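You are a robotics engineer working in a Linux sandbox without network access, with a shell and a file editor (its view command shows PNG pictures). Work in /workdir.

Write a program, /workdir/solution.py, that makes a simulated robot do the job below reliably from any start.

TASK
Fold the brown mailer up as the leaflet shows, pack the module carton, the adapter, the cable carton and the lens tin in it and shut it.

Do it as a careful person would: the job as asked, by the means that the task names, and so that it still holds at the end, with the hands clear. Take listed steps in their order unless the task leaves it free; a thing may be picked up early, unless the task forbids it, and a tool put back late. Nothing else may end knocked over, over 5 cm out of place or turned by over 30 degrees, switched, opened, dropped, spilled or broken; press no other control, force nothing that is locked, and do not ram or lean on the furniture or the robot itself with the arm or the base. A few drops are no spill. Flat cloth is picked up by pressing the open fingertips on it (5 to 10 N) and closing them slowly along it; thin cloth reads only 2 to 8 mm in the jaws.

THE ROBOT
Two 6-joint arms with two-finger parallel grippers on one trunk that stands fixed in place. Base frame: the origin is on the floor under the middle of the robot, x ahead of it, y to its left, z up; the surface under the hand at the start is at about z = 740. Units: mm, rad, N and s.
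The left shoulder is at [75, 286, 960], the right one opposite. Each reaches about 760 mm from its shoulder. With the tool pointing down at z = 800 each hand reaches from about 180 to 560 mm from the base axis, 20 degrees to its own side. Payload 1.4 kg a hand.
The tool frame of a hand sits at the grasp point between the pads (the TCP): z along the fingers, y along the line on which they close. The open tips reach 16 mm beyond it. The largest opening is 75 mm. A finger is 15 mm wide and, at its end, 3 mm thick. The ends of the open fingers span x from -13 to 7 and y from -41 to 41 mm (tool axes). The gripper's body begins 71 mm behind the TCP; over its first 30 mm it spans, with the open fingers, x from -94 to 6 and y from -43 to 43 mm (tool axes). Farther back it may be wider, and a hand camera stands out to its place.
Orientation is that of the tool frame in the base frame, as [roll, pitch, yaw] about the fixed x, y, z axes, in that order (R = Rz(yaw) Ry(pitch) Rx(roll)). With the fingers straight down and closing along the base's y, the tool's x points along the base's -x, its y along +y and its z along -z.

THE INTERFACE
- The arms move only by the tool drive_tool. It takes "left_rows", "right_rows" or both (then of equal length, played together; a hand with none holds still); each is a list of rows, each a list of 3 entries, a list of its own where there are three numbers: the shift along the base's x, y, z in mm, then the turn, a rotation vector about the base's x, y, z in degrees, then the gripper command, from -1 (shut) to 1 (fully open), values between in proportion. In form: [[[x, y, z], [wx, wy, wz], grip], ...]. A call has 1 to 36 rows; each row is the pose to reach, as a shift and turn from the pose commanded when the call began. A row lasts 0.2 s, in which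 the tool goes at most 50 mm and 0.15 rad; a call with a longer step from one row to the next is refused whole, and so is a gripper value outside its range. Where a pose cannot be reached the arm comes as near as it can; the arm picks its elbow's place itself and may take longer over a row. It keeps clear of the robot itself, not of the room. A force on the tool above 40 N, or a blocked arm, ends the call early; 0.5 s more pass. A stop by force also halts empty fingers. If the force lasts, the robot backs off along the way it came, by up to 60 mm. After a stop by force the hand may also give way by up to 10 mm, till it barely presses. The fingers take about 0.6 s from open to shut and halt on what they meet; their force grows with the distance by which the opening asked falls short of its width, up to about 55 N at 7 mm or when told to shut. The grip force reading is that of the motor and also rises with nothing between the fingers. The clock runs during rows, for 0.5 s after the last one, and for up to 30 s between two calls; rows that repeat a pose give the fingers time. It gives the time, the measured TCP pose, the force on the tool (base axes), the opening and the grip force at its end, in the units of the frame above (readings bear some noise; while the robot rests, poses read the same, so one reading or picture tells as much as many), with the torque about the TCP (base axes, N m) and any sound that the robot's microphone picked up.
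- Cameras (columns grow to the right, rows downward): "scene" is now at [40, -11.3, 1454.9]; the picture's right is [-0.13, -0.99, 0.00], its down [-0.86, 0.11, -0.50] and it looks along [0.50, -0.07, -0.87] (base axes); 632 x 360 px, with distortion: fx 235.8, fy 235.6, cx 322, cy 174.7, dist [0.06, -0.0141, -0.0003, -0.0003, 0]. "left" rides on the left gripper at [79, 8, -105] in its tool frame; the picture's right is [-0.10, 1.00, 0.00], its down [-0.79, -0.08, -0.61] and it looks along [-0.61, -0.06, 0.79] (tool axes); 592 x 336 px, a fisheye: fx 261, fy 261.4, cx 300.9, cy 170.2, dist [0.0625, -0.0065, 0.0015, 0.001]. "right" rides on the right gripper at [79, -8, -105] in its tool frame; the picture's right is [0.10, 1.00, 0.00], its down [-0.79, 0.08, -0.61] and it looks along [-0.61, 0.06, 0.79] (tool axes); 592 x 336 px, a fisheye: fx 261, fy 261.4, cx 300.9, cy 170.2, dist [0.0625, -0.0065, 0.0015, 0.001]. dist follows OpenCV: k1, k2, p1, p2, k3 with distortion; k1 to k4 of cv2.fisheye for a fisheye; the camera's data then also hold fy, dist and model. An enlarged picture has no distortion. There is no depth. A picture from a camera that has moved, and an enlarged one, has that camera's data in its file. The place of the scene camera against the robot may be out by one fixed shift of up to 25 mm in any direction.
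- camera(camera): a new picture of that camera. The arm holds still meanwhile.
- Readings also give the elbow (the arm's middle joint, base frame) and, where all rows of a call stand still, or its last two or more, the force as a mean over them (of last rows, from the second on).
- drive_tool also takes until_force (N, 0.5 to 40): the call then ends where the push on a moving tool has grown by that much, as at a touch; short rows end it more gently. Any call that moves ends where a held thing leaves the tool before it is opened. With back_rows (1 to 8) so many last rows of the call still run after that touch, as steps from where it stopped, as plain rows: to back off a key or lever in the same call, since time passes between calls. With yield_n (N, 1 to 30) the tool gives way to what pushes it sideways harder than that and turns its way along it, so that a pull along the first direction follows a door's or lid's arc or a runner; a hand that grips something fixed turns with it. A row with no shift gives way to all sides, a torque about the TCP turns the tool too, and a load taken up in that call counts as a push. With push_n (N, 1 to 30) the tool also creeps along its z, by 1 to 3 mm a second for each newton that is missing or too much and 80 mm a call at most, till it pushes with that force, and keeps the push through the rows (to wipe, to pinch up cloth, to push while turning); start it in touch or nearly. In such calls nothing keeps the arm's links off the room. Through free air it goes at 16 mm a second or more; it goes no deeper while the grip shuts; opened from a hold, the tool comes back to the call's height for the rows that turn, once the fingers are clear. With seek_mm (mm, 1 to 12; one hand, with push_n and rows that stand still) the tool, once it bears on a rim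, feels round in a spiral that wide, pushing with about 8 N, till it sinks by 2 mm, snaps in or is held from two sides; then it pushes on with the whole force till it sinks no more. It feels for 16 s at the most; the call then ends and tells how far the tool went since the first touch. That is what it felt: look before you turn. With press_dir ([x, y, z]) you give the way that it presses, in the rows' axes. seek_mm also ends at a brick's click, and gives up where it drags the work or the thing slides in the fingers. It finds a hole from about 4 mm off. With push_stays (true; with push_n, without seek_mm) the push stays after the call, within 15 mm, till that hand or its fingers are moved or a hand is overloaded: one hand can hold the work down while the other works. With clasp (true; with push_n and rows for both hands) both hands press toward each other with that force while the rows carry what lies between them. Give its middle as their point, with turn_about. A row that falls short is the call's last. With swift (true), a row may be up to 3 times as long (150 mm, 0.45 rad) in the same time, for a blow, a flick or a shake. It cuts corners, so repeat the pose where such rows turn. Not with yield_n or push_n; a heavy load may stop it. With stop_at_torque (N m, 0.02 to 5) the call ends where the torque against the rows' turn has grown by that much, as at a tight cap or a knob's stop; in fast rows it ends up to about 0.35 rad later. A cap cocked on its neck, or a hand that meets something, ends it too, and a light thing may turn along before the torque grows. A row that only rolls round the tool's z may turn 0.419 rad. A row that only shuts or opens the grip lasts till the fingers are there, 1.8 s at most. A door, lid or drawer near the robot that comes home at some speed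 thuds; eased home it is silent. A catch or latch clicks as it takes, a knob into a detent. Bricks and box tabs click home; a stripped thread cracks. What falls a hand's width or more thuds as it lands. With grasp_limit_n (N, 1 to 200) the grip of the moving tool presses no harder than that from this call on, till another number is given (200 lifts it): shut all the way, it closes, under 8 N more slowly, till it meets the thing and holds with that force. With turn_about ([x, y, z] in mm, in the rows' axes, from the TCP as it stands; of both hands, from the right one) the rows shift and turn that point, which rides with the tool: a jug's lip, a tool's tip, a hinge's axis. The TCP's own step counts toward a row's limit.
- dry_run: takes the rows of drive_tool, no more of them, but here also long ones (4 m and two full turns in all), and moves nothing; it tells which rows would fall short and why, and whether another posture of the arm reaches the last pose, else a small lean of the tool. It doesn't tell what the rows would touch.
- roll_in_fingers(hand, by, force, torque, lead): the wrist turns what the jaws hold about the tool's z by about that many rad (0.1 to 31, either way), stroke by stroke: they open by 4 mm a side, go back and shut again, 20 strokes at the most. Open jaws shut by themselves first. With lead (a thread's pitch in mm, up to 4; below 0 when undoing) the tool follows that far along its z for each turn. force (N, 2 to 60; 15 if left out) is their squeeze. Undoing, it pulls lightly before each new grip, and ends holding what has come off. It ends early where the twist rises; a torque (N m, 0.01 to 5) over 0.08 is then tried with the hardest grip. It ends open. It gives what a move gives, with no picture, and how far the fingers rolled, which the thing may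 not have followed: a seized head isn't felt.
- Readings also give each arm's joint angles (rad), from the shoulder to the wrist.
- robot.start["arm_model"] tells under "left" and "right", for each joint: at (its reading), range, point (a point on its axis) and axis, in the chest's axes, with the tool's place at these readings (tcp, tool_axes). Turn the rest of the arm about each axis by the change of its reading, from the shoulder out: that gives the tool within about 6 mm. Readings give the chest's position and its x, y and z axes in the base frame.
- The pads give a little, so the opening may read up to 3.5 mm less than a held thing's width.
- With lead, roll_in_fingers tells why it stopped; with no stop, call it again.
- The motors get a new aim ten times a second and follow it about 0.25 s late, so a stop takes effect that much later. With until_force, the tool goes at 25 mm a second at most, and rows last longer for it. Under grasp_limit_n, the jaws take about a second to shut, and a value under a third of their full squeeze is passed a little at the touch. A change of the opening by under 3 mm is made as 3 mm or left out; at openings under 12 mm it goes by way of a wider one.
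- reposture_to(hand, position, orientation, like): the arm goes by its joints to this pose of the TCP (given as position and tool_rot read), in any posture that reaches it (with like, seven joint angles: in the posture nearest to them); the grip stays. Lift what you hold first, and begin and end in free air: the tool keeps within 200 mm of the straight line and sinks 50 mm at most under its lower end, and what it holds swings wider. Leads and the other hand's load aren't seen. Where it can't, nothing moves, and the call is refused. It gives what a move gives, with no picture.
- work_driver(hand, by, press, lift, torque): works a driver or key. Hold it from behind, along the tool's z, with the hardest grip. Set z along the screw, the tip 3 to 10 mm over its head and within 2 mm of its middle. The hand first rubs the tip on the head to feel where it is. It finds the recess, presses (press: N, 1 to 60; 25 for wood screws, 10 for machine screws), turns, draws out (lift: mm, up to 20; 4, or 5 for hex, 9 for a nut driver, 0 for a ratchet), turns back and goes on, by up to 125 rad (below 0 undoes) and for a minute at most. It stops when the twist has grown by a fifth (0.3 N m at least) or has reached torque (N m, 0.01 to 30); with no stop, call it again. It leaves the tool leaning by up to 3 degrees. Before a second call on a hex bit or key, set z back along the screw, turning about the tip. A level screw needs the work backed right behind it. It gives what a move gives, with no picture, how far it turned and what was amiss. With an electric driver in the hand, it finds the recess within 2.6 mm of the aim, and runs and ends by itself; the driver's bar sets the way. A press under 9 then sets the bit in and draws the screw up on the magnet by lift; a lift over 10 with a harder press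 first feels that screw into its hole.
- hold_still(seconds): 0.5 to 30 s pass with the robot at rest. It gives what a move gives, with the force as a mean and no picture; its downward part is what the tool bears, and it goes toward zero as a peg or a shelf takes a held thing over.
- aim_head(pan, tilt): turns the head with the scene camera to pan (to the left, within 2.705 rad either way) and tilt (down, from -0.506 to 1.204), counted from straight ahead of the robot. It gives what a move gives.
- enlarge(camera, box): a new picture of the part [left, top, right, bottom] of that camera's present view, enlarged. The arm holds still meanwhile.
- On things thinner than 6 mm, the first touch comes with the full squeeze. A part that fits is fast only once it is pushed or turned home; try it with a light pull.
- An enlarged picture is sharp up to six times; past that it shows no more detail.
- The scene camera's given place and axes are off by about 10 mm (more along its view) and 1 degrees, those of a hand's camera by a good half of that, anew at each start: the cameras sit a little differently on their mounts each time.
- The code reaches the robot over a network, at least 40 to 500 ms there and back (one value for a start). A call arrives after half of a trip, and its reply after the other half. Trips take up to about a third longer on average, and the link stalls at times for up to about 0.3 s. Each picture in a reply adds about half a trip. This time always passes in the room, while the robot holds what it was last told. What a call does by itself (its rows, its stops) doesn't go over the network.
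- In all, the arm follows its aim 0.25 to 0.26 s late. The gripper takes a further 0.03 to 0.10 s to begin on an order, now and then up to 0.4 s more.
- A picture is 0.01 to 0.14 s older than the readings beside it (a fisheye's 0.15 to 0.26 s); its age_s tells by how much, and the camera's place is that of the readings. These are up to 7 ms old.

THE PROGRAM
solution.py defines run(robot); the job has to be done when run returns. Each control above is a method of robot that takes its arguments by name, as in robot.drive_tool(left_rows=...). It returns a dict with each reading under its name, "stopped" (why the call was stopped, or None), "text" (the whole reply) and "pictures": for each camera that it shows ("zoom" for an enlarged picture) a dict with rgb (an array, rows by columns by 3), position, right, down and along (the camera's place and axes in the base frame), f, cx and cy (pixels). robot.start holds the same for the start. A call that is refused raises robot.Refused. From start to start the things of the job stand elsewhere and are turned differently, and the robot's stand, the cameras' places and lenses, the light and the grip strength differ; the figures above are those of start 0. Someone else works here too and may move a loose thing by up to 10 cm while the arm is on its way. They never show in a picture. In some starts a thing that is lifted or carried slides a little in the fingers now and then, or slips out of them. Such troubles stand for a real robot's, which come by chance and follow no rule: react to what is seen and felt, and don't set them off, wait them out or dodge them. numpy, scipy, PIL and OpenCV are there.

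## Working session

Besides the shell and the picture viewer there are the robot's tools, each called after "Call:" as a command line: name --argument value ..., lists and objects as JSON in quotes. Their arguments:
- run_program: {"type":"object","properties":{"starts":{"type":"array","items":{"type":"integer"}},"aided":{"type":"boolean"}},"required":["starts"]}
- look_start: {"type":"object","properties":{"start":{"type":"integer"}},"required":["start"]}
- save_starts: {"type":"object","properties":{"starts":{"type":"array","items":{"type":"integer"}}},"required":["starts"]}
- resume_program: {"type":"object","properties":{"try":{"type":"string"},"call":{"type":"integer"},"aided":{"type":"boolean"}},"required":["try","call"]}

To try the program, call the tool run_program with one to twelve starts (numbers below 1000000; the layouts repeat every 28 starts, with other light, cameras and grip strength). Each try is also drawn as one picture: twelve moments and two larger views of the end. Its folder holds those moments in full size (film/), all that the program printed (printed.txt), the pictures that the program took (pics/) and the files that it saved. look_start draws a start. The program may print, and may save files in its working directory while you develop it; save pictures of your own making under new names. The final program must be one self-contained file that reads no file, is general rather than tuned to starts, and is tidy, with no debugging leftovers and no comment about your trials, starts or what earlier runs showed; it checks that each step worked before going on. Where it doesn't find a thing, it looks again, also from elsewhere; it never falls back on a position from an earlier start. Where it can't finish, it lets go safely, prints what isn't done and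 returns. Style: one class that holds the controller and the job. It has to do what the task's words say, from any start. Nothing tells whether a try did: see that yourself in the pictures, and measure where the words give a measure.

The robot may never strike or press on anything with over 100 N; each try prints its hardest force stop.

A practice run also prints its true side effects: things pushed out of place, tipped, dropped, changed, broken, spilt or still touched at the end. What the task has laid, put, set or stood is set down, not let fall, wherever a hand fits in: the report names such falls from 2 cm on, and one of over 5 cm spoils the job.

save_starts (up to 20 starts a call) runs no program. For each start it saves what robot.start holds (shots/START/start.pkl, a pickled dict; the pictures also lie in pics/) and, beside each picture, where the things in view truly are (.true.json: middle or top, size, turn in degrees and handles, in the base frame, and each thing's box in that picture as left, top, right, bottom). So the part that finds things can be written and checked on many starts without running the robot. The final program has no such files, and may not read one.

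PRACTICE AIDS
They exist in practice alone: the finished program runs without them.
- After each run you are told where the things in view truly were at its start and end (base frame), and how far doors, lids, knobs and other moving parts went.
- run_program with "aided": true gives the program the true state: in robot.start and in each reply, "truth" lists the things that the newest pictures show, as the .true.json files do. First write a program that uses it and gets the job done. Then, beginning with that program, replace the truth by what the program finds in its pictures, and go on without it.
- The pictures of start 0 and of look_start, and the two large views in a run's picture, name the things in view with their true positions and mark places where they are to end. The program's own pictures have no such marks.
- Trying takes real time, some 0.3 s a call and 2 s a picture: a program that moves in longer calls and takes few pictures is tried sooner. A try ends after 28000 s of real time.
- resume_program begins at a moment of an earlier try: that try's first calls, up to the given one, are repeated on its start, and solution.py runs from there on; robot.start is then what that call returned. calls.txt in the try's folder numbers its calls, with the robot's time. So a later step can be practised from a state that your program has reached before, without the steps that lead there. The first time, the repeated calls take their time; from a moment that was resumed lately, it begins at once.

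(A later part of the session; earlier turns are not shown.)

```bash
cd /workdir && ls && wc -l src/*.py && cat build.py && cat src/a_head.py
```

```text
a1.py
a2.py
a3.py
a4.py
a5.py
build.py
c1.py
c2.py
c3.py
c4.py
c5.py
c6.py
core.py
e1.py
fake.py
g3.py
geo.py
lib.py
model.py
mont.py
off.py
off2.py
opt.py
pics
reach.py
runs
shots
solution.py
src
start0
t.py
t1.py
t2.py
tmp
v.py
vz.py
x.py
x1.py
x2.py
   390 src/a_head.py
   169 src/aa_card.py
   157 src/ab_items.py
   311 src/b_ctl.py
   420 src/c_fold.py
   242 src/d_pack.py
    93 src/dev.py
    74 src/e_slide.py
    70 src/f_job.py
  1926 total
"""build.py EXPERIMENT [RUN MARK]: dev solution.py (and core.py for offline use)"""
import sys,glob,base64,zlib,pickle
src=''.join(open(f).read() for f in sorted(glob.glob('/workdir/src/[a-z]*_*.py')))+open('/workdir/src/dev.py').read()
open('/workdir/core.py','w').write(src+'\nSTATE=None\n')
if len(sys.argv)>1:
    st=None
    if len(sys.argv)>3:
        d=glob.glob(f'/workdir/runs/{int(sys.argv[2]):03d}_*')[0]; raw=open(f'{d}/mark_{sys.argv[3]}.pkl','rb').read()
        n,m=pickle.loads(raw)
        if 'true' not in m: m.update(pickle.load(open('/workdir/tmp/cal4.pkl','rb')))
        m.setdefault('folds',{}); raw=pickle.dumps((n,m))
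        st=base64.b64encode(zlib.compress(raw)).decode(); print('resume',d,'call',pickle.loads(raw)[0])
    open('/workdir/solution.py','w').write(src+'\n\n'+open(sys.argv[1]).read()+f'\nSTATE={st!r}\n')
"""Folds a roll-end mailer from its flat blank, packs four things in it and shuts it.

Lengths are in mm and angles in degrees, but for joint angles and rotation vectors (rad).
A pose is a 4x4 matrix. A hand's pose is that of its fingertips. The mailer's frame has its
origin in the middle of the floor panel, u along the front wall, v toward the lid and w up.
"""
import re
from collections import namedtuple
from itertools import islice, product

import cv2
import numpy as np
from scipy.ndimage import maximum_filter1d
from scipy.optimize import least_squares
from scipy.spatial.transform import Rotation

HANDS = ("left", "right")
SIDE = {"left": -1, "right": 1}
OTHER = {"left": "right", "right": "left"}
JOINTS = [0, 1, 3, 4, 5, 6]
TIP = 16.0
TABLE = 740.0
LAG = np.radians([0.33, 0.45, 0.45, 0.45, 0.4, 0.35])     # a joint trails its command by this much
PLAY = 0.0022                                             # rad, in each gear
STIFFNESS = np.array([80.0, 80.0, 80.0, 10.0, 10.0, 10.0])  # N m / rad, of the motors
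FLEX = np.array([0.69, 0.69, 0.69, 6.2, 6.2, 6.2]) / 1000   # rad / N m, of the gears
WEIGHTS = np.array([14.4, 9.6, 4.6, 3.9, 7.8])              # N, of the links from the upper arm out
OPENING = 76.0
CARD = 3.0
UP = np.array([0, 0, 1.0])

HALF_OUTLINE = [
    (0, -102.8), (5.5, -104.3), (9.5, -108.3), (11, -113.8), (95, -113.8), (95, -112.2),
    (121.6, -110.3), (146.3, -96.3), (146.3, -63), (142.8, -59.3), (142.8, -58), (156.2, -58),
    (156.2, -53.8), (218, -50.8), (218, -41), (220.8, -38.5), (220.8, -21), (218, -18.5),
    (218, 18.5), (220.8, 21), (220.8, 38.5), (218, 41), (218, 50.8), (156.2, 53.8), (156.2, 58),
    (142.8, 58), (142.8, 59.3), (146.3, 63), (146.3, 96.5), (121.6, 110.6), (95, 112.5),
    (95, 114.7), (87.3, 114.7), (87.3, 117.3), (94.8, 118.4), (102.8, 122.2), (110.6, 128.2),
    (120.2, 138.6), (127.4, 148.8), (135.6, 163.4), (135.6, 200.6), (87.3, 217.8), (87.3, 224.2),
    (82.3, 224.2), (82.3, 254), (80.6, 263), (76, 270), (69.6, 274.4), (61, 276.2)]
OUTLINE = np.array(HALF_OUTLINE + [(-u, v) for u, v in HALF_OUTLINE[:0:-1]], float)

# Where the hands look at the blank from: inward, ahead and spin as in tilt(), then u, v and w.
SURVEY = [(40, -10, -60, 200, -70, 80), (0, -10, 0, 130, -50, 100), (-10, 10, 110, 180, -110, 80),
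          (60, -10, 80, 160, 10, 80), (60, -10, 30, 120, 60, 90), (50, 40, -20, 130, -10, 90),
          (10, 60, -10, 130, 30, 80), (20, 70, 80, 180, 80, 170)]

Arm = namedtuple("Arm", "at limits points axes tip")
View = namedtuple("View", "rgb pose focal centre dist model")
Crease = namedtuple("Crease", "origin out up")
Panel = namedtuple("Panel", "parent crease corners sides rim along")
Thing = namedtuple("Thing", "size paint round hand berth")
Body = namedtuple("Body", "size round place")
Grasp = namedtuple("Grasp", "frame tip width")

# Colours as logarithms of red and of blue over green, less those of the mat.
PAINTS = {"mat": (0, 0), "card": (0.44, -0.12), "white": (0.25, 0.18), "blue": (-0.18, 0.58),
          "yellow": (0.38, -0.8), "green": (-0.26, -0.18), "red": (1.0, 0.1)}
THINGS = {"module carton": Thing((42, 66, 24), "white", False, "left", (-34, 26)),
          "adapter": Thing((40, 58, 18), "blue", False, "left", (-27, -21)),
          "cable carton": Thing((38, 58, 17), "yellow", False, "right", (36, 27)),
          "lens tin": Thing((38, 38, 20), "green", True, "right", (36, -19))}

# Where the hands come near the table while they fold, in the mailer's frame.
HALF_ELBOW_ROOM = [(320, -170), (320, -75), (262, -75), (262, 130), (160, 130), (160, 290)]
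MAP_CORNER, MAP_SIZE, MAP_STEP = np.array([150, -650]), (700, 1300), 2.5


class Trouble(Exception):
    """A step cannot be done."""


# ---------------------------------------------------------------- poses

def turn(vector):
    return cv2.Rodrigues(np.asarray(vector, float))[0]


def turn_vector(rotation):
    return Rotation.from_matrix(rotation).as_rotvec()


def rot_x(degrees):
    return turn([np.radians(degrees), 0, 0])


def rot_y(degrees):
    return turn([0, np.radians(degrees), 0])


def rot_z(degrees):
    return turn([0, 0, np.radians(degrees)])


def pose(rotation=np.eye(3), at=(0, 0, 0)):
    matrix = np.eye(4)
    matrix[:3, :3], matrix[:3, 3] = rotation, at
    return matrix


def invert(matrix):
    return pose(matrix[:3, :3].T, -matrix[:3, :3].T @ matrix[:3, 3])


def carry(matrix, points):
    return np.asarray(points, float) @ matrix[:3, :3].T + matrix[:3, 3]


def nudge(six):
    return pose(turn(six[3:6]), six[:3])


def slide(u, v, degrees):
    return pose(rot_z(degrees), (u, v, 0))


def gap_between(start, end):
    """Shift and rotation vector that lead from one pose to another."""
    return end[:3, 3] - start[:3, 3], turn_vector(end[:3, :3] @ start[:3, :3].T)


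def blend(start, end, share):
    shift, spin = gap_between(start, end)
    return pose(turn(spin * share) @ start[:3, :3], start[:3, 3] + shift * share)


def squared(matrix):
    left, _, right = np.linalg.svd(matrix)
    return left @ right


def unit(vector):
    vector = np.asarray(vector, float)
    return vector / (np.linalg.norm(vector, axis=-1, keepdims=True) + 1e-12)


def heading(matrix):
    return np.degrees(np.arctan2(matrix[1, 0], matrix[0, 0]))


def level(matrix):
    """The nearest pose of a card that lies on the table."""
    return pose(rot_z(heading(matrix)), (*matrix[:2, 3], TABLE + CARD / 2))


def wrap(degrees):
    return (degrees + 180) % 360 - 180


def aim(along, camera_side):
    """Hand rotation with the fingers along one direction and the camera toward another."""
    z = unit(along)
    y = unit(np.cross(z, camera_side))
    return np.column_stack([np.cross(y, z), y, z])


def lean(degrees, toward, camera_side=None):
    """Hand rotation with the fingers off plumb, pointing to a bearing counted from v toward -u.
    The camera is level with the fingers on the robot's side, if no other side is given."""
    if camera_side is None:
        camera_side = rot_z(toward) @ (-np.sign(toward), 0, 0)
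    return aim(rot_z(toward) @ rot_x(degrees) @ (0, 0, -1), camera_side)


def tilt(hand, inward, ahead, spin=0):
    """Hand rotation in the mailer's frame: from plumb with the camera toward the robot, the camera
    is spun to the hand's own side, and the fingers are pointed ahead and toward the middle."""
    s = SIDE[hand]
    return rot_y(s * inward) @ rot_x(ahead) @ rot_z(s * spin) @ aim((0, 0, -1), (0, -1, 0))


def swung(crease, degrees):
    """Direction from a crease along its panel at that fold, and the way the panel moves there."""
    c, s = np.cos(np.radians(degrees)), np.sin(np.radians(degrees))
    out, up = np.array(crease.out, float), np.array(crease.up, float)
    return c * out + s * up, c * up - s * out


def grip_for(gap):
    return min(1, 2 * gap / OPENING - 1)


def backed(tip, distance):
    return tip @ pose(at=(0, 0, -distance))


def raised(place, height):
    return pose(at=(0, 0, height)) @ place


def hand_points(gap):
    """Points all over the fingers, the gripper's body and the camera, in the hand's frame."""
    sections = [(0, 6, 3), (12, 16, 4.5), (21, 24, 6), (32, 34, 9), (41, 44, 12), (52, 56, 16), (68, 94, 22)]
    fingers = [(x, side * (gap / 2 + y), -z) for z, width, thickness in sections
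               for x in np.linspace(-width, 6, 2 + width // 14) for y in (0, thickness) for side in (1, -1)]
    body = [(x, y, -z) for x in range(-94, 7, 20) for y in np.linspace(-43, 43, 6) for z in (82, 111)]
    camera = [(x, y, -z) for x in (75, 97) for y in (-20, 0, 20) for z in (122, 146)]
    return np.array(fingers + body + camera)


def tip_corner(rotation, direction):
    """The point of the shut fingers' end that is foremost in a direction, in the hand's frame."""
    return np.clip(5 * np.asarray(direction, float) @ rotation, -1, 1) * (6, 3, 0)


def pad_tip(rotation, grip, side):
    """The end of the pad of that finger which is on the given side, in the hand's frame."""
    return np.array([0, np.sign(rotation[:, 1] @ side) * (grip + 1) * OPENING / 4, 0])


# ---------------------------------------------------------------- arms

def make_arm(model, chest):
    tool = pose(squared(np.array(model["tool_axes"]).T), np.add(model["tcp"], chest))
    return Arm(np.array(model["at"])[JOINTS], np.array(model["range"])[JOINTS],
               np.array(model["point"])[JOINTS] + chest, unit(np.array(model["axis"])[JOINTS]),
               tool @ pose(at=(0, 0, TIP)))


def chain(arm, angles):
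    """Fingertip pose, and a point on and the direction of each joint's axis."""
    link, points, axes = np.eye(4), np.empty((6, 3)), np.empty((6, 3))
    for i in range(6):
        points[i], axes[i] = carry(link, arm.points[i]), link[:3, :3] @ arm.axes[i]
        rotation = turn(arm.axes[i] * (angles[i] - arm.at[i]))
        link = link @ pose(rotation, arm.points[i] - rotation @ arm.points[i])
    return link @ arm.tip, points, axes


def forward(arm, angles):
    return chain(arm, angles)[0]


def jacobian(arm, angles):
    tip, points, axes = chain(arm, angles)
    return tip, np.vstack([np.cross(axes, tip[:3, 3] - points).T, axes.T])


def sag(arm, angles):
    """How far the links' weight turns each joint beyond its motor."""
    tip, points, axes = chain(arm, angles)
    centres = np.vstack([(points[1:4] + points[2:5]) / 2, carry(tip, [(-44, 0, -180), (-38, 0, -129)])])
    borne = np.triu(np.ones((6, 5)), -1) * WEIGHTS
    lever = (borne @ centres - borne.sum(1)[:, None] * points) / 1000
    torque = axes[:, 1] * lever[:, 0] - axes[:, 0] * lever[:, 1]
    return FLEX * torque + PLAY * np.tanh(torque / 0.06)


def corrected(arm, errors):
    """The arm with its joints' zeros and the seat of its base put right."""
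    middle = pose(at=(400, 0, 800))
    seat = middle @ nudge(errors[6:12]) @ invert(middle)
    return Arm(arm.at - errors[:6], arm.limits, carry(seat, arm.points), arm.axes @ seat[:3, :3].T,
               seat @ arm.tip)


def inverse(arm, goal, angles, margin=0.03):
    """Joint angles near the given ones that reach the goal, or None."""
    weight = np.array([1, 1, 1, 200, 200, 200.0])
    low, high = arm.limits[:, 0] + margin, arm.limits[:, 1] - margin
    for _ in range(40):
        tip, jac = jacobian(arm, angles)
        error = np.concatenate(gap_between(tip, goal)) * weight
        if np.abs(error).max() < 0.05:
            return angles
        jac = jac * weight[:, None]
        step = np.linalg.solve(jac.T @ jac + 25 * np.eye(6), jac.T @ error)
        angles = np.clip(angles + step * min(1, 0.4 / np.abs(step).max()), low, high)
    return None


# ---------------------------------------------------------------- pictures

def make_view(picture):
    axes = squared(np.array([picture["right"], picture["down"], picture["along"]], float).T)
    return View(picture["rgb"], pose(axes, picture["position"]),
                np.array([picture["f"], picture.get("fy", picture["f"])]),
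                np.array([picture["cx"], picture["cy"]]), picture.get("dist"), picture.get("model"))


def project(view, points, camera=None):
    """Pixels of points in the base frame."""
    local = carry(invert(view.pose if camera is None else camera), points)
    k = view.dist
    if view.model == "fisheye":
        radius = np.hypot(local[..., 0], local[..., 1]) + 1e-9
        t = np.arctan2(radius, local[..., 2])
        bent = t * (1 + t**2 * (k[0] + t**2 * (k[1] + t**2 * (k[2] + t**2 * k[3]))))
        flat = local[..., :2] * (bent / radius)[..., None]
    else:
        flat = local[..., :2] / np.maximum(local[..., 2:], 1e-3)
        if view.model:
            r2 = np.minimum((flat**2).sum(-1, keepdims=True), 4)
            flat = flat * (1 + k[0] * r2 + k[1] * r2**2 + k[4] * r2**3)
    return flat * view.focal + view.centre


def sample(image, pixels):
    pixels = np.clip(pixels, -1e4, 1e4).astype(np.float32)
    return cv2.remap(image, pixels[..., 0], pixels[..., 1], cv2.INTER_LINEAR)


def top_view(view, corner, size, step, height):
    """The picture laid on a level plane; rows run along x and columns along y."""
    x, y = np.meshgrid(np.arange(0, size[0], step), np.arange(0, size[1], step), indexing="ij")
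    grid = np.stack([x + corner[0], y + corner[1], np.full(x.shape, height)], -1)
    return sample(view.rgb, project(view, grid))


def card_map(rgb):
    """+1 on brown card, -1 on the green mat, 0 elsewhere."""
    r, g, b = np.moveaxis(rgb.astype(np.float32), -1, 0)
    total = r + g + b + 30
    brown = ((r - g) / total > 0.015) & ((g - b) / total > 0.02) & (b > 0.35 * r) & (total > 150)
    green = ((g - r) / total > 0.03) & (g > b) & (total > 110)
    return brown.astype(np.float32) - green


def outline_marks(polygon, step=5.0):
    """Points along an anticlockwise outline, with its direction and outward normal there."""
    points, along = [], []
    for start, end in zip(polygon, np.roll(polygon, -1, 0)):
        length = np.linalg.norm(end - start)
        if length >= 7:
            count = max(1, int((length - 3) / step))
            shares = (1.5 + (length - 3) * (np.arange(count) + 0.5) / count) / length
            points += [start + (end - start) * share for share in shares]
            along += [(end - start) / length] * count
    points, along = np.array(points), np.array(along)
    zero = np.zeros(len(points))
    return np.c_[points, zero], np.c_[along, zero], np.c_[along[:, 1], -along[:, 0], zero]


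def find_card_edges(view, points, along, outward, reach):
    """Looks across each expected edge for a step from card to mat."""
    pixels = project(view, points)
    tangent = project(view, points + along) - pixels
    normal = unit(np.c_[tangent[:, 1], -tangent[:, 0]])
    normal *= np.sign((normal * (project(view, points + outward) - pixels)).sum(1))[:, None]
    steps = np.arange(-reach - 4, reach + 4.01, 0.5)
    image = cv2.GaussianBlur(view.rgb.astype(np.float32), (0, 0), 0.7)
    strip = sample(image, pixels[:, None] + normal[:, None] * steps[None, :, None])
    kind = card_map(strip)
    fall = strip[:, 6:-10, 0] - strip[:, 10:-6, 0]
    score = fall / (strip[:, 6:-10, 0] + 20) * (kind[:, 2:-14] > 0) * (kind[:, 16:] < 0)
    rows, best = np.arange(len(points)), score.argmax(1)
    found = (score[rows, best] > 0.05) & (best > 0) & (best < score.shape[1] - 1)
    best = np.clip(best, 1, score.shape[1] - 2)
    a, b, c = (fall[rows, best + k] for k in (-1, 0, 1))
    offset = steps[8:-8][best] + 0.5 * np.clip(0.5 * (a - c) / np.minimum(a - 2 * b + c, -1e-6), -1, 1)
    return found, (pixels + normal * offset[:, None])[found], normal[found]


def blank_marks(blank):
    points, along, outward = outline_marks(OUTLINE)
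    return (carry(blank, points + (0, 0, CARD / 2)), along @ blank[:3, :3].T,
            outward @ blank[:3, :3].T)


def locate_camera(view, blank, search=True):
    """The camera's pose as the flat blank shows it, with the covariance of that; or None."""
    points, along, outward = blank_marks(blank)
    kind = cv2.GaussianBlur(card_map(view.rgb), (0, 0), 2)
    probes = np.stack([points - 7 * outward, points + 7 * outward])
    swings = np.radians(np.arange(-12, 12.1, 1.5))

    def contrast(camera):
        inside, outside = sample(kind, project(view, probes, camera))
        return (np.maximum(inside, 0) * np.maximum(-outside, 0)).sum()

    if search:
        view = view._replace(pose=max((view.pose @ pose(turn([a, b, c])) for a in swings for b in swings
                                       for c in swings[4:-4:2]), key=contrast))
    for reach in np.array([14, 10, 6, 3, 3]) * max(1, view.focal[0] / 400):
        found, pixels, normal = find_card_edges(view, points, along, outward, round(reach))
        if found.sum() < 50:
            return None

        def misfit(six):
            seen = project(view, points[found], view.pose @ nudge(six))
            return np.r_[((seen - pixels) * normal).sum(1), six[:3] * 0.03, six[3:] * 6]

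        fit = least_squares(misfit, np.zeros(6), loss="cauchy", f_scale=max(0.5, reach / 6),
                            x_scale=[1, 1, 1, 0.01, 0.01, 0.01])
        view = view._replace(pose=view.pose @ nudge(fit.x))
    if np.median(np.abs(fit.fun)) > 0.5:
        return None
    return view.pose, np.linalg.inv(fit.jac.T @ fit.jac + 1e-6 * np.eye(6))
```

```bash
cd /workdir && cat src/aa_card.py src/ab_items.py
```

```text
# ---------------------------------------------------------------- the mailer in any state of folding

def both_sides(half):
    return half + [(-u, v) for u, v in half[::-1]]


def make_panels():
    """Each panel on the flat blank, after the one that it hangs on."""
    ear = [(95, 59.3), (142.8, 59.3), (146.3, 63), (146.3, 96.4), (121.6, 110.4), (95, 112.3)]
    wing = [(87.3, 117.3), (102.8, 122.2), (120.2, 138.6), (135.6, 163.4), (135.6, 200.6), (87.3, 217.8)]
    table = {"floor": (None, (0, 0), (0, 1), both_sides([(98.2, -56.5), (98.2, 56.5)])),
             "front wall": ("floor", (0, -56.5), (0, -1), both_sides([(95, -113.8), (95, -56.5)])),
             "back wall": ("floor", (0, 56.5), (0, 1), both_sides([(95, 56.5), (95, 114.7)])),
             "lid": ("back wall", (0, 114.7), (0, 1), both_sides([(87.3, 114.7), (87.3, 224.2)])),
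             "tuck": ("lid", (0, 224.2), (0, 1), both_sides([(82.3, 224.2), (82.3, 254), (76, 270), (61, 276.2)]))}
    for hand, s in SIDE.items():
        for name, parent, hinge, corners in [
                ("front ear", "front wall", 95, np.multiply(ear, (1, -1))),
                ("back ear", "back wall", 95, ear),
                ("wing", "lid", 87.3, wing),
                ("outer wall", "floor", 98.2, [(98.2, -58), (156.2, -58), (156.2, 58), (98.2, 58)]),
                ("wall top", f"{hand} outer wall", 156.2, [(156.2, -53.7), (163.1, -53.7), (163.1, 53.7), (156.2, 53.7)]),
                ("inner wall", f"{hand} wall top", 163.1, [(163.1, -53.6), (218, -50.8), (218, 50.8), (163.1, 53.6)])]:
            table[f"{hand} {name}"] = (parent, (s * hinge, 0), (s, 0), np.multiply(corners, (s, 1)))
    panels = {}
    for name, (parent, hinge, out, corners) in table.items():
        corners = np.array(corners, float)
        corners = corners[cv2.convexHull(corners.astype(np.float32), returnPoints=False).ravel()]
        points, along, _ = outline_marks(corners, 4.0)
        normals = unit(np.roll(corners, -1, 0) - corners) @ [[0, -1], [1, 0]]
        crease = Crease(np.r_[hinge, 0.0], np.r_[out, 0.0], UP)
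        inset = np.outer(np.abs((points - crease.origin) @ crease.out) < 0.1, crease.out)
        panels[name] = Panel(parent, crease, np.c_[corners, 0 * corners[:, 0]],
                             np.c_[normals, -(normals * corners).sum(1)],
                             np.vstack([points + (UP + inset) * CARD / 2, points - UP * CARD / 2]),
                             np.vstack([along, along]))
    return panels


PANELS = make_panels()
TRAY = {name: 0 if name in ("floor", "lid", "tuck") or "wing" in name else 90 for name in PANELS}


def panel_poses(box, folds):
    poses = {None: box}
    for name, panel in PANELS.items():
        origin, out, up = panel.crease
        rotation = turn(np.radians(folds.get(name, 0)) * np.cross(out, up))
        poses[name] = poses[panel.parent] @ pose(rotation, origin - rotation @ origin)
    return poses


def on_lid(lid, tuck, distance, outside=0.0):
    """A point on the tuck flap that far from the lid's edge, the way along it and the way it folds."""
    hinge = Crease(np.array([0, 57.5, 58.2]), (0, 0, 1), (0, -1, 0))
    along, normal = swung(hinge, lid + tuck)
    return hinge.origin + 109.5 * swung(hinge, lid)[0] + distance * along - outside * normal, along, normal


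def hanging_on(names):
    """These panels and all that fold along with them."""
    names = list(names)
    for name, panel in PANELS.items():
        if panel.parent in names and name not in names:
            names.append(name)
    return names


def seen_rims(view, poses, names):
    """Pixels on the rims of these panels that no card hides, with the rims' normals there
    and the length of rim that each stands for."""
    points = np.vstack([carry(poses[name], PANELS[name].rim) for name in names])
    along = np.vstack([PANELS[name].along @ poses[name][:3, :3].T for name in names])
    for name, panel in PANELS.items():
        back = invert(poses[name])
        local, eye = carry(back, points), carry(back, view.pose[:3, 3])
        face = np.sign(eye[2]) * (CARD / 2 - 0.2)
        share = (face - local[:, 2]) / (eye[2] - local[:, 2] + 1e-9)
        crossing = local[:, :2] + share[:, None] * (eye - local)[:, :2]
        clear = (share < 0) | ((crossing @ panel.sides[:, :2].T + panel.sides[:, 2]).max(1) > -0.3)
        points, along = points[clear], along[clear]
    pixels = project(view, points)
    tangent = project(view, points + along) - pixels
    return pixels, unit(tangent[:, ::-1] * (1, -1)), np.linalg.norm(tangent, axis=1)


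def make_judge(view, blur):
    """A function that tells how well the picture bears out a pose and state of the mailer."""
    r, g, _ = np.moveaxis(view.rgb.astype(np.float32) + 20, -1, 0)
    layers = cv2.GaussianBlur(np.dstack([np.log(r + g), 2 * np.log(r / g)]), (0, 0), blur)
    slopes = np.dstack([cv2.Scharr(layers, -1, 1, 0), cv2.Scharr(layers, -1, 0, 1)]) * (blur + 0.5) / 1.6
    kind = card_map(view.rgb)
    height, width = np.array(kind.shape) // 2

    def judge(box, folds, ignored=()):
        poses = panel_poses(box, folds)
        pixels, normal, length = seen_rims(view, poses, [name for name in PANELS if name not in ignored])
        if not len(pixels):
            return 0.0
        slope = sample(slopes, pixels[None])[0]
        strength = np.linalg.norm(slope[:, :2] * normal[:, :1] + slope[:, 2:] * normal[:, 1:], axis=1)
        column, row = np.clip(np.round(pixels / 2), 0, (width - 1, height - 1)).astype(int).T
        crowd = np.bincount(row * width + column, length, height * width).reshape(height, width)
        crowd = sample(cv2.GaussianBlur(crowd.astype(np.float32), (0, 0), 1.2), pixels[None] / 2)[0] * 6
        score = (length / np.maximum(crowd, 1) * (strength / (1 + strength) - 0.3)).sum()
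        if ignored:
            return score
        covered = np.zeros(kind.shape, np.uint8)
        for name, panel in PANELS.items():
            cv2.fillConvexPoly(covered, np.int32(project(view, carry(poses[name], panel.corners)) * 16), 1, 8, 4)
        return score + 0.01 * cv2.mean(kind, covered)[0] * cv2.countNonZero(covered)

    return judge


def match_shadow(view, box, folds, turns, reach):
    """The mailer's rough pose near the given one, by matching its shape with the brown in the picture."""
    step, half, eye = 4.0, 75, view.pose[:3, 3]
    corner = box[:2, 3] - reach - half * step
    brown = np.maximum(card_map(top_view(view, corner, [2 * (reach + half * step)] * 2, step, TABLE)), 0)
    best = (0, box)
    for yaw in turns:
        turned, shape = box @ pose(rot_z(yaw)), np.zeros((2 * half + 1,) * 2, np.float32)
        poses = panel_poses(turned, folds)
        for name, panel in PANELS.items():
            rays = carry(poses[name], panel.corners) - eye
            cast = eye + rays * (TABLE - eye[2]) / rays[:, 2:] - box[:3, 3]
            cv2.fillConvexPoly(shape, np.int32(np.round(cast[:, 1::-1] / step)) + half, 1)
        score = cv2.matchTemplate(brown, 2 * shape - cv2.dilate(shape, np.ones((11, 11))), cv2.TM_CCORR) / shape.sum()
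        if score.max() > best[0]:
            cell = np.array(np.unravel_index(score.argmax(), score.shape))
            best = (score.max(), pose(turned[:3, :3], (*((cell + half) * step + corner), box[2, 3])))
    return best


def climb(score, start, steps):
    """Steps along one axis at a time, with ever shorter steps, to where the score is highest."""
    place, best = np.array(start, float), score(start)
    for step in (np.diag(steps), np.diag(steps) / 3):
        for _ in range(12):
            value, index = max((score(place + move), i) for i, move in enumerate([*step, *-step]))
            if value <= best:
                break
            place, best = place + [*step, *-step][index], value
    return place


def fit_mailer(view, box, folds, loose):
    """Score, pose and folds of the mailer; the folds of the loose panels are sought in their ranges."""
    folds = dict(folds)
    for blur in (3.0, 1.5):
        judge = make_judge(view, blur)
        box = box @ slide(*climb(lambda x: judge(box @ slide(*x), folds, hanging_on(loose)),
                                 np.zeros(3), np.array([1, 1, 0.5]) * blur))
    for _ in range(2):
        for name, (low, high) in loose.items():
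            trials = [{name: fold} for fold in np.arange(low, high + 1, 2.5)]
            if name == "lid" and "tuck" in loose:
                trials = [{**trial, "tuck": fold} for trial in trials for fold in (folds["tuck"], 0, 20, 45, 70)]
            folds.update(max(trials, key=lambda trial: judge(box, {**folds, **trial})))
    judge = make_judge(view, 0.8)

    def state(x):
        return box @ slide(*x[:3]), {**folds, **dict(zip(loose, x[3:]))}

    best = state(climb(lambda x: judge(*state(x)), [0, 0, 0, *(folds[name] for name in loose)],
                       [0.8, 0.8, 0.4] + [1.5] * len(loose)))
    return judge(*best), *best


# ---------------------------------------------------------------- the things to pack

def paint_map(rgb):
    """The number in PAINTS of each pixel's colour, which is judged against the mat's."""
    logs = np.log(cv2.GaussianBlur(rgb.astype(np.float32), (0, 0), 0.7) + 12)
    shades = np.dstack([logs[..., 0] - logs[..., 1], logs[..., 2] - logs[..., 1], logs[..., 1]])
    mat = card_map(rgb) < 0
    shades -= np.median(shades[mat], axis=0) if mat.sum() > 500 else (-0.27, -0.2, 5)
    paints = np.linalg.norm(shades[..., None, :2] - np.array(list(PAINTS.values())), axis=-1).argmin(-1)
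    paints[np.isin(paints, (paint("white"), paint("card"))) & (shades[..., 2] < -0.8)] = len(PAINTS)
    return paints


def paint(name):
    return list(PAINTS).index(name)


def body_corners(body):
    """The corners of a thing's foot and of its top."""
    if body.round:
        foot = [rot_z(angle) @ (body.size[0] / 2, 0, 0) for angle in range(0, 360, 20)]
    else:
        foot = np.array([(1, 1, 0), (-1, 1, 0), (-1, -1, 0), (1, -1, 0)]) * body.size / 2
    return carry(body.place, foot), carry(body.place, foot + UP * body.size[2])


def close_up(view, image, point, half=150, scale=2.0):
    """A square view of an image around a point, with `scale` pixels to a millimetre there."""
    ray = point - view.pose[:3, 3]
    camera, distance = pose(aim(ray, view.pose[:3, 0]), view.pose[:3, 3]), np.linalg.norm(ray)
    across, down = np.meshgrid(*[(np.arange(2 * half) - half) / scale] * 2)
    grid = carry(camera, np.dstack([across, down, np.full(down.shape, distance)]))
    return View(sample(image, project(view, grid)), camera, scale * distance, half, None, None)


def fit_body(view, layers, body):
    """A thing's pose near the given one, and how well (up to 1) the picture bears it out.
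    The layers tell what may be a part of the thing, what has its own colour and what is ground."""
    near = close_up(view, layers, carry(body.place, UP * body.size[2]))
    near.rgb[..., :2] = cv2.morphologyEx(near.rgb[..., :2], cv2.MORPH_CLOSE, np.ones((9, 9)))

    def shape(points):
        hull = cv2.convexHull(np.int32(np.clip(project(near, points), -999, 999) * 16))
        return cv2.fillConvexPoly(np.zeros(near.rgb.shape[:2], np.uint8), hull, 1, 8, 4)

    def judge(x):
        foot, top = body_corners(body._replace(place=body.place @ slide(*x)))
        whole = shape(np.vstack([foot, top]))
        part, own = cv2.mean(near.rgb, shape(top) if body.round else whole)[:2]
        ring = cv2.dilate(whole, np.ones((17, 17))) - whole
        return part * min(1, 0.7 + own) + cv2.mean(near.rgb, ring)[2] - 1

    tries = [climb(judge, (0, 0, yaw), (6, 6, 12)) for yaw in ([0] if body.round else range(0, 180, 45))]
    best = climb(judge, max(tries, key=judge), (1, 1, 0 if body.round else 2))
    return judge(best), body._replace(place=body.place @ slide(*best))


def find_thing(view, paints, thing, corner, size, height=TABLE):
    """Score and body of the best match for a thing that stands within a rectangle, or (0, None)."""
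    own = np.float32(paints == paint(thing.paint))
    grey = np.isin(paints, (paint("white"), len(PAINTS)))
    ground = np.isin(paints, (paint("mat"), paint("card")))
    layers, step, margin = np.float32(np.dstack([np.maximum(own, 0.9 * grey), own, ground])), 3.0, 60
    corner = np.subtract(corner, margin)
    plan = top_view(view._replace(rgb=layers), corner, np.add(size, 2 * margin), step, height + thing.size[2])
    middle, around = cv2.blur(plan, (9, 9)), cv2.blur(plan[..., 2], (37, 37))
    peaks = (middle[..., 0] * np.minimum(1, 4 * middle[..., 1]) * around)[20:-20, 20:-20].copy()
    width, length, thickness = thing.size
    lies = [thing.size] if thing.round else [thing.size, (thickness, length, width)]
    best = (0, None)
    for _ in range(3):
        _, peak, _, (column, row) = cv2.minMaxLoc(peaks)
        if peak < 0.15:
            break
        cv2.circle(peaks, (column, row), 15, 0, -1)
        place = pose(at=(*(corner + margin + step * np.array([row, column])), height))
        for lie, trust in zip(lies, (1, 0.9)):
            if best[0] < 0.85:
                score, body = fit_body(view, layers, Body(np.array(lie), thing.round, place))
                best = max(best, (score * trust, body), key=lambda found: found[0])
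    return best


# ---------------------------------------------------------------- the table's map

def cells(points):
    """Row and column of points on the map."""
    index = np.round((np.asarray(points)[..., :2] - MAP_CORNER) / MAP_STEP)
    return np.int32(np.clip(index, 0, np.divide(MAP_SIZE, MAP_STEP) - 1))


def patch(*polygons):
    """The map's cells within these polygons."""
    mask = np.zeros(np.int32(np.divide(MAP_SIZE, MAP_STEP)), np.uint8)
    for polygon in polygons:
        cv2.fillPoly(mask, [cells(polygon)[:, ::-1].copy()], 1)
    return mask


def disc(radius):
    return cv2.getStructuringElement(cv2.MORPH_ELLIPSE, (2 * round(radius / MAP_STEP) + 1,) * 2)


def widened(layer, radius):
    return cv2.dilate(layer, disc(radius))


def shadow(eye, points):
    """What a convex thing hides of the table."""
    cast = eye + (points - eye) * (TABLE - eye[2]) / (points[:, 2:] - eye[2])
    return patch(cv2.convexHull(np.float32(cast[:, :2]))[:, 0])


def flat(place, outline):
    return carry(place, np.c_[outline, np.zeros(len(outline))])


def headroom(heights, tip, gap, laden=False):
    """How far a hand is above all that stands on the table."""
    points = carry(tip, hand_points(gap))
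    if laden:
        points = np.vstack([points, tip[:3, 3] + [(x, y, -6) for x in (-30, 0, 30) for y in (-30, 0, 30)]])
    return (points[:, 2] - TABLE - heights[tuple(cells(points).T)]).min()


def grasp_on(body, bearing, degrees, short=0):
    """A grasp with the fingers leaning toward a bearing in the thing's frame, short of its middle."""
    slope, across = np.radians(degrees), np.radians(bearing)
    tip = pose(rot_y(-degrees) @ aim((0, 0, -1), (-1, 0, 0)),
               ((body.size[2] / 2 - 4) * np.tan(slope) - short, 0, 4.5 + 5 * np.sin(slope) ** 2))
    width = body.size[0] if body.round else body.size[int(abs(np.cos(across)) > 0.7)]
    return Grasp(body.place @ pose(rot_z(bearing)), tip, width)


def berth_frame(thing, width):
    """Where a grasp's frame is to come in the mailer. In the back row the thing is tipped
    forward, which keeps the hand off the lid."""
    u, v = thing.berth
    if v < 0:
        return pose(rot_z(90), (u, v, CARD / 2))
    return pose(rot_x(18), (u, v - width / 2, CARD / 2)) @ pose(rot_z(0 if u < 0 else 180), (0, width / 2, 0))


def blank_at(x, y, yaw):
    """The pose of the flat blank with its middle at x, y."""
    return pose(rot_z(yaw), (x, y, TABLE + CARD / 2)) @ slide(0, -60, 0)


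def blank_state(box):
    return np.r_[carry(box, (0, 60, 0))[:2], heading(box)]


def slide_steps(start, end):
    change = np.abs(np.subtract(end, start))
    return [blank_at(*state) for state in np.linspace(start, end, 3 + int(max(change[:2].max() / 15, change[2] / 6)))]
```

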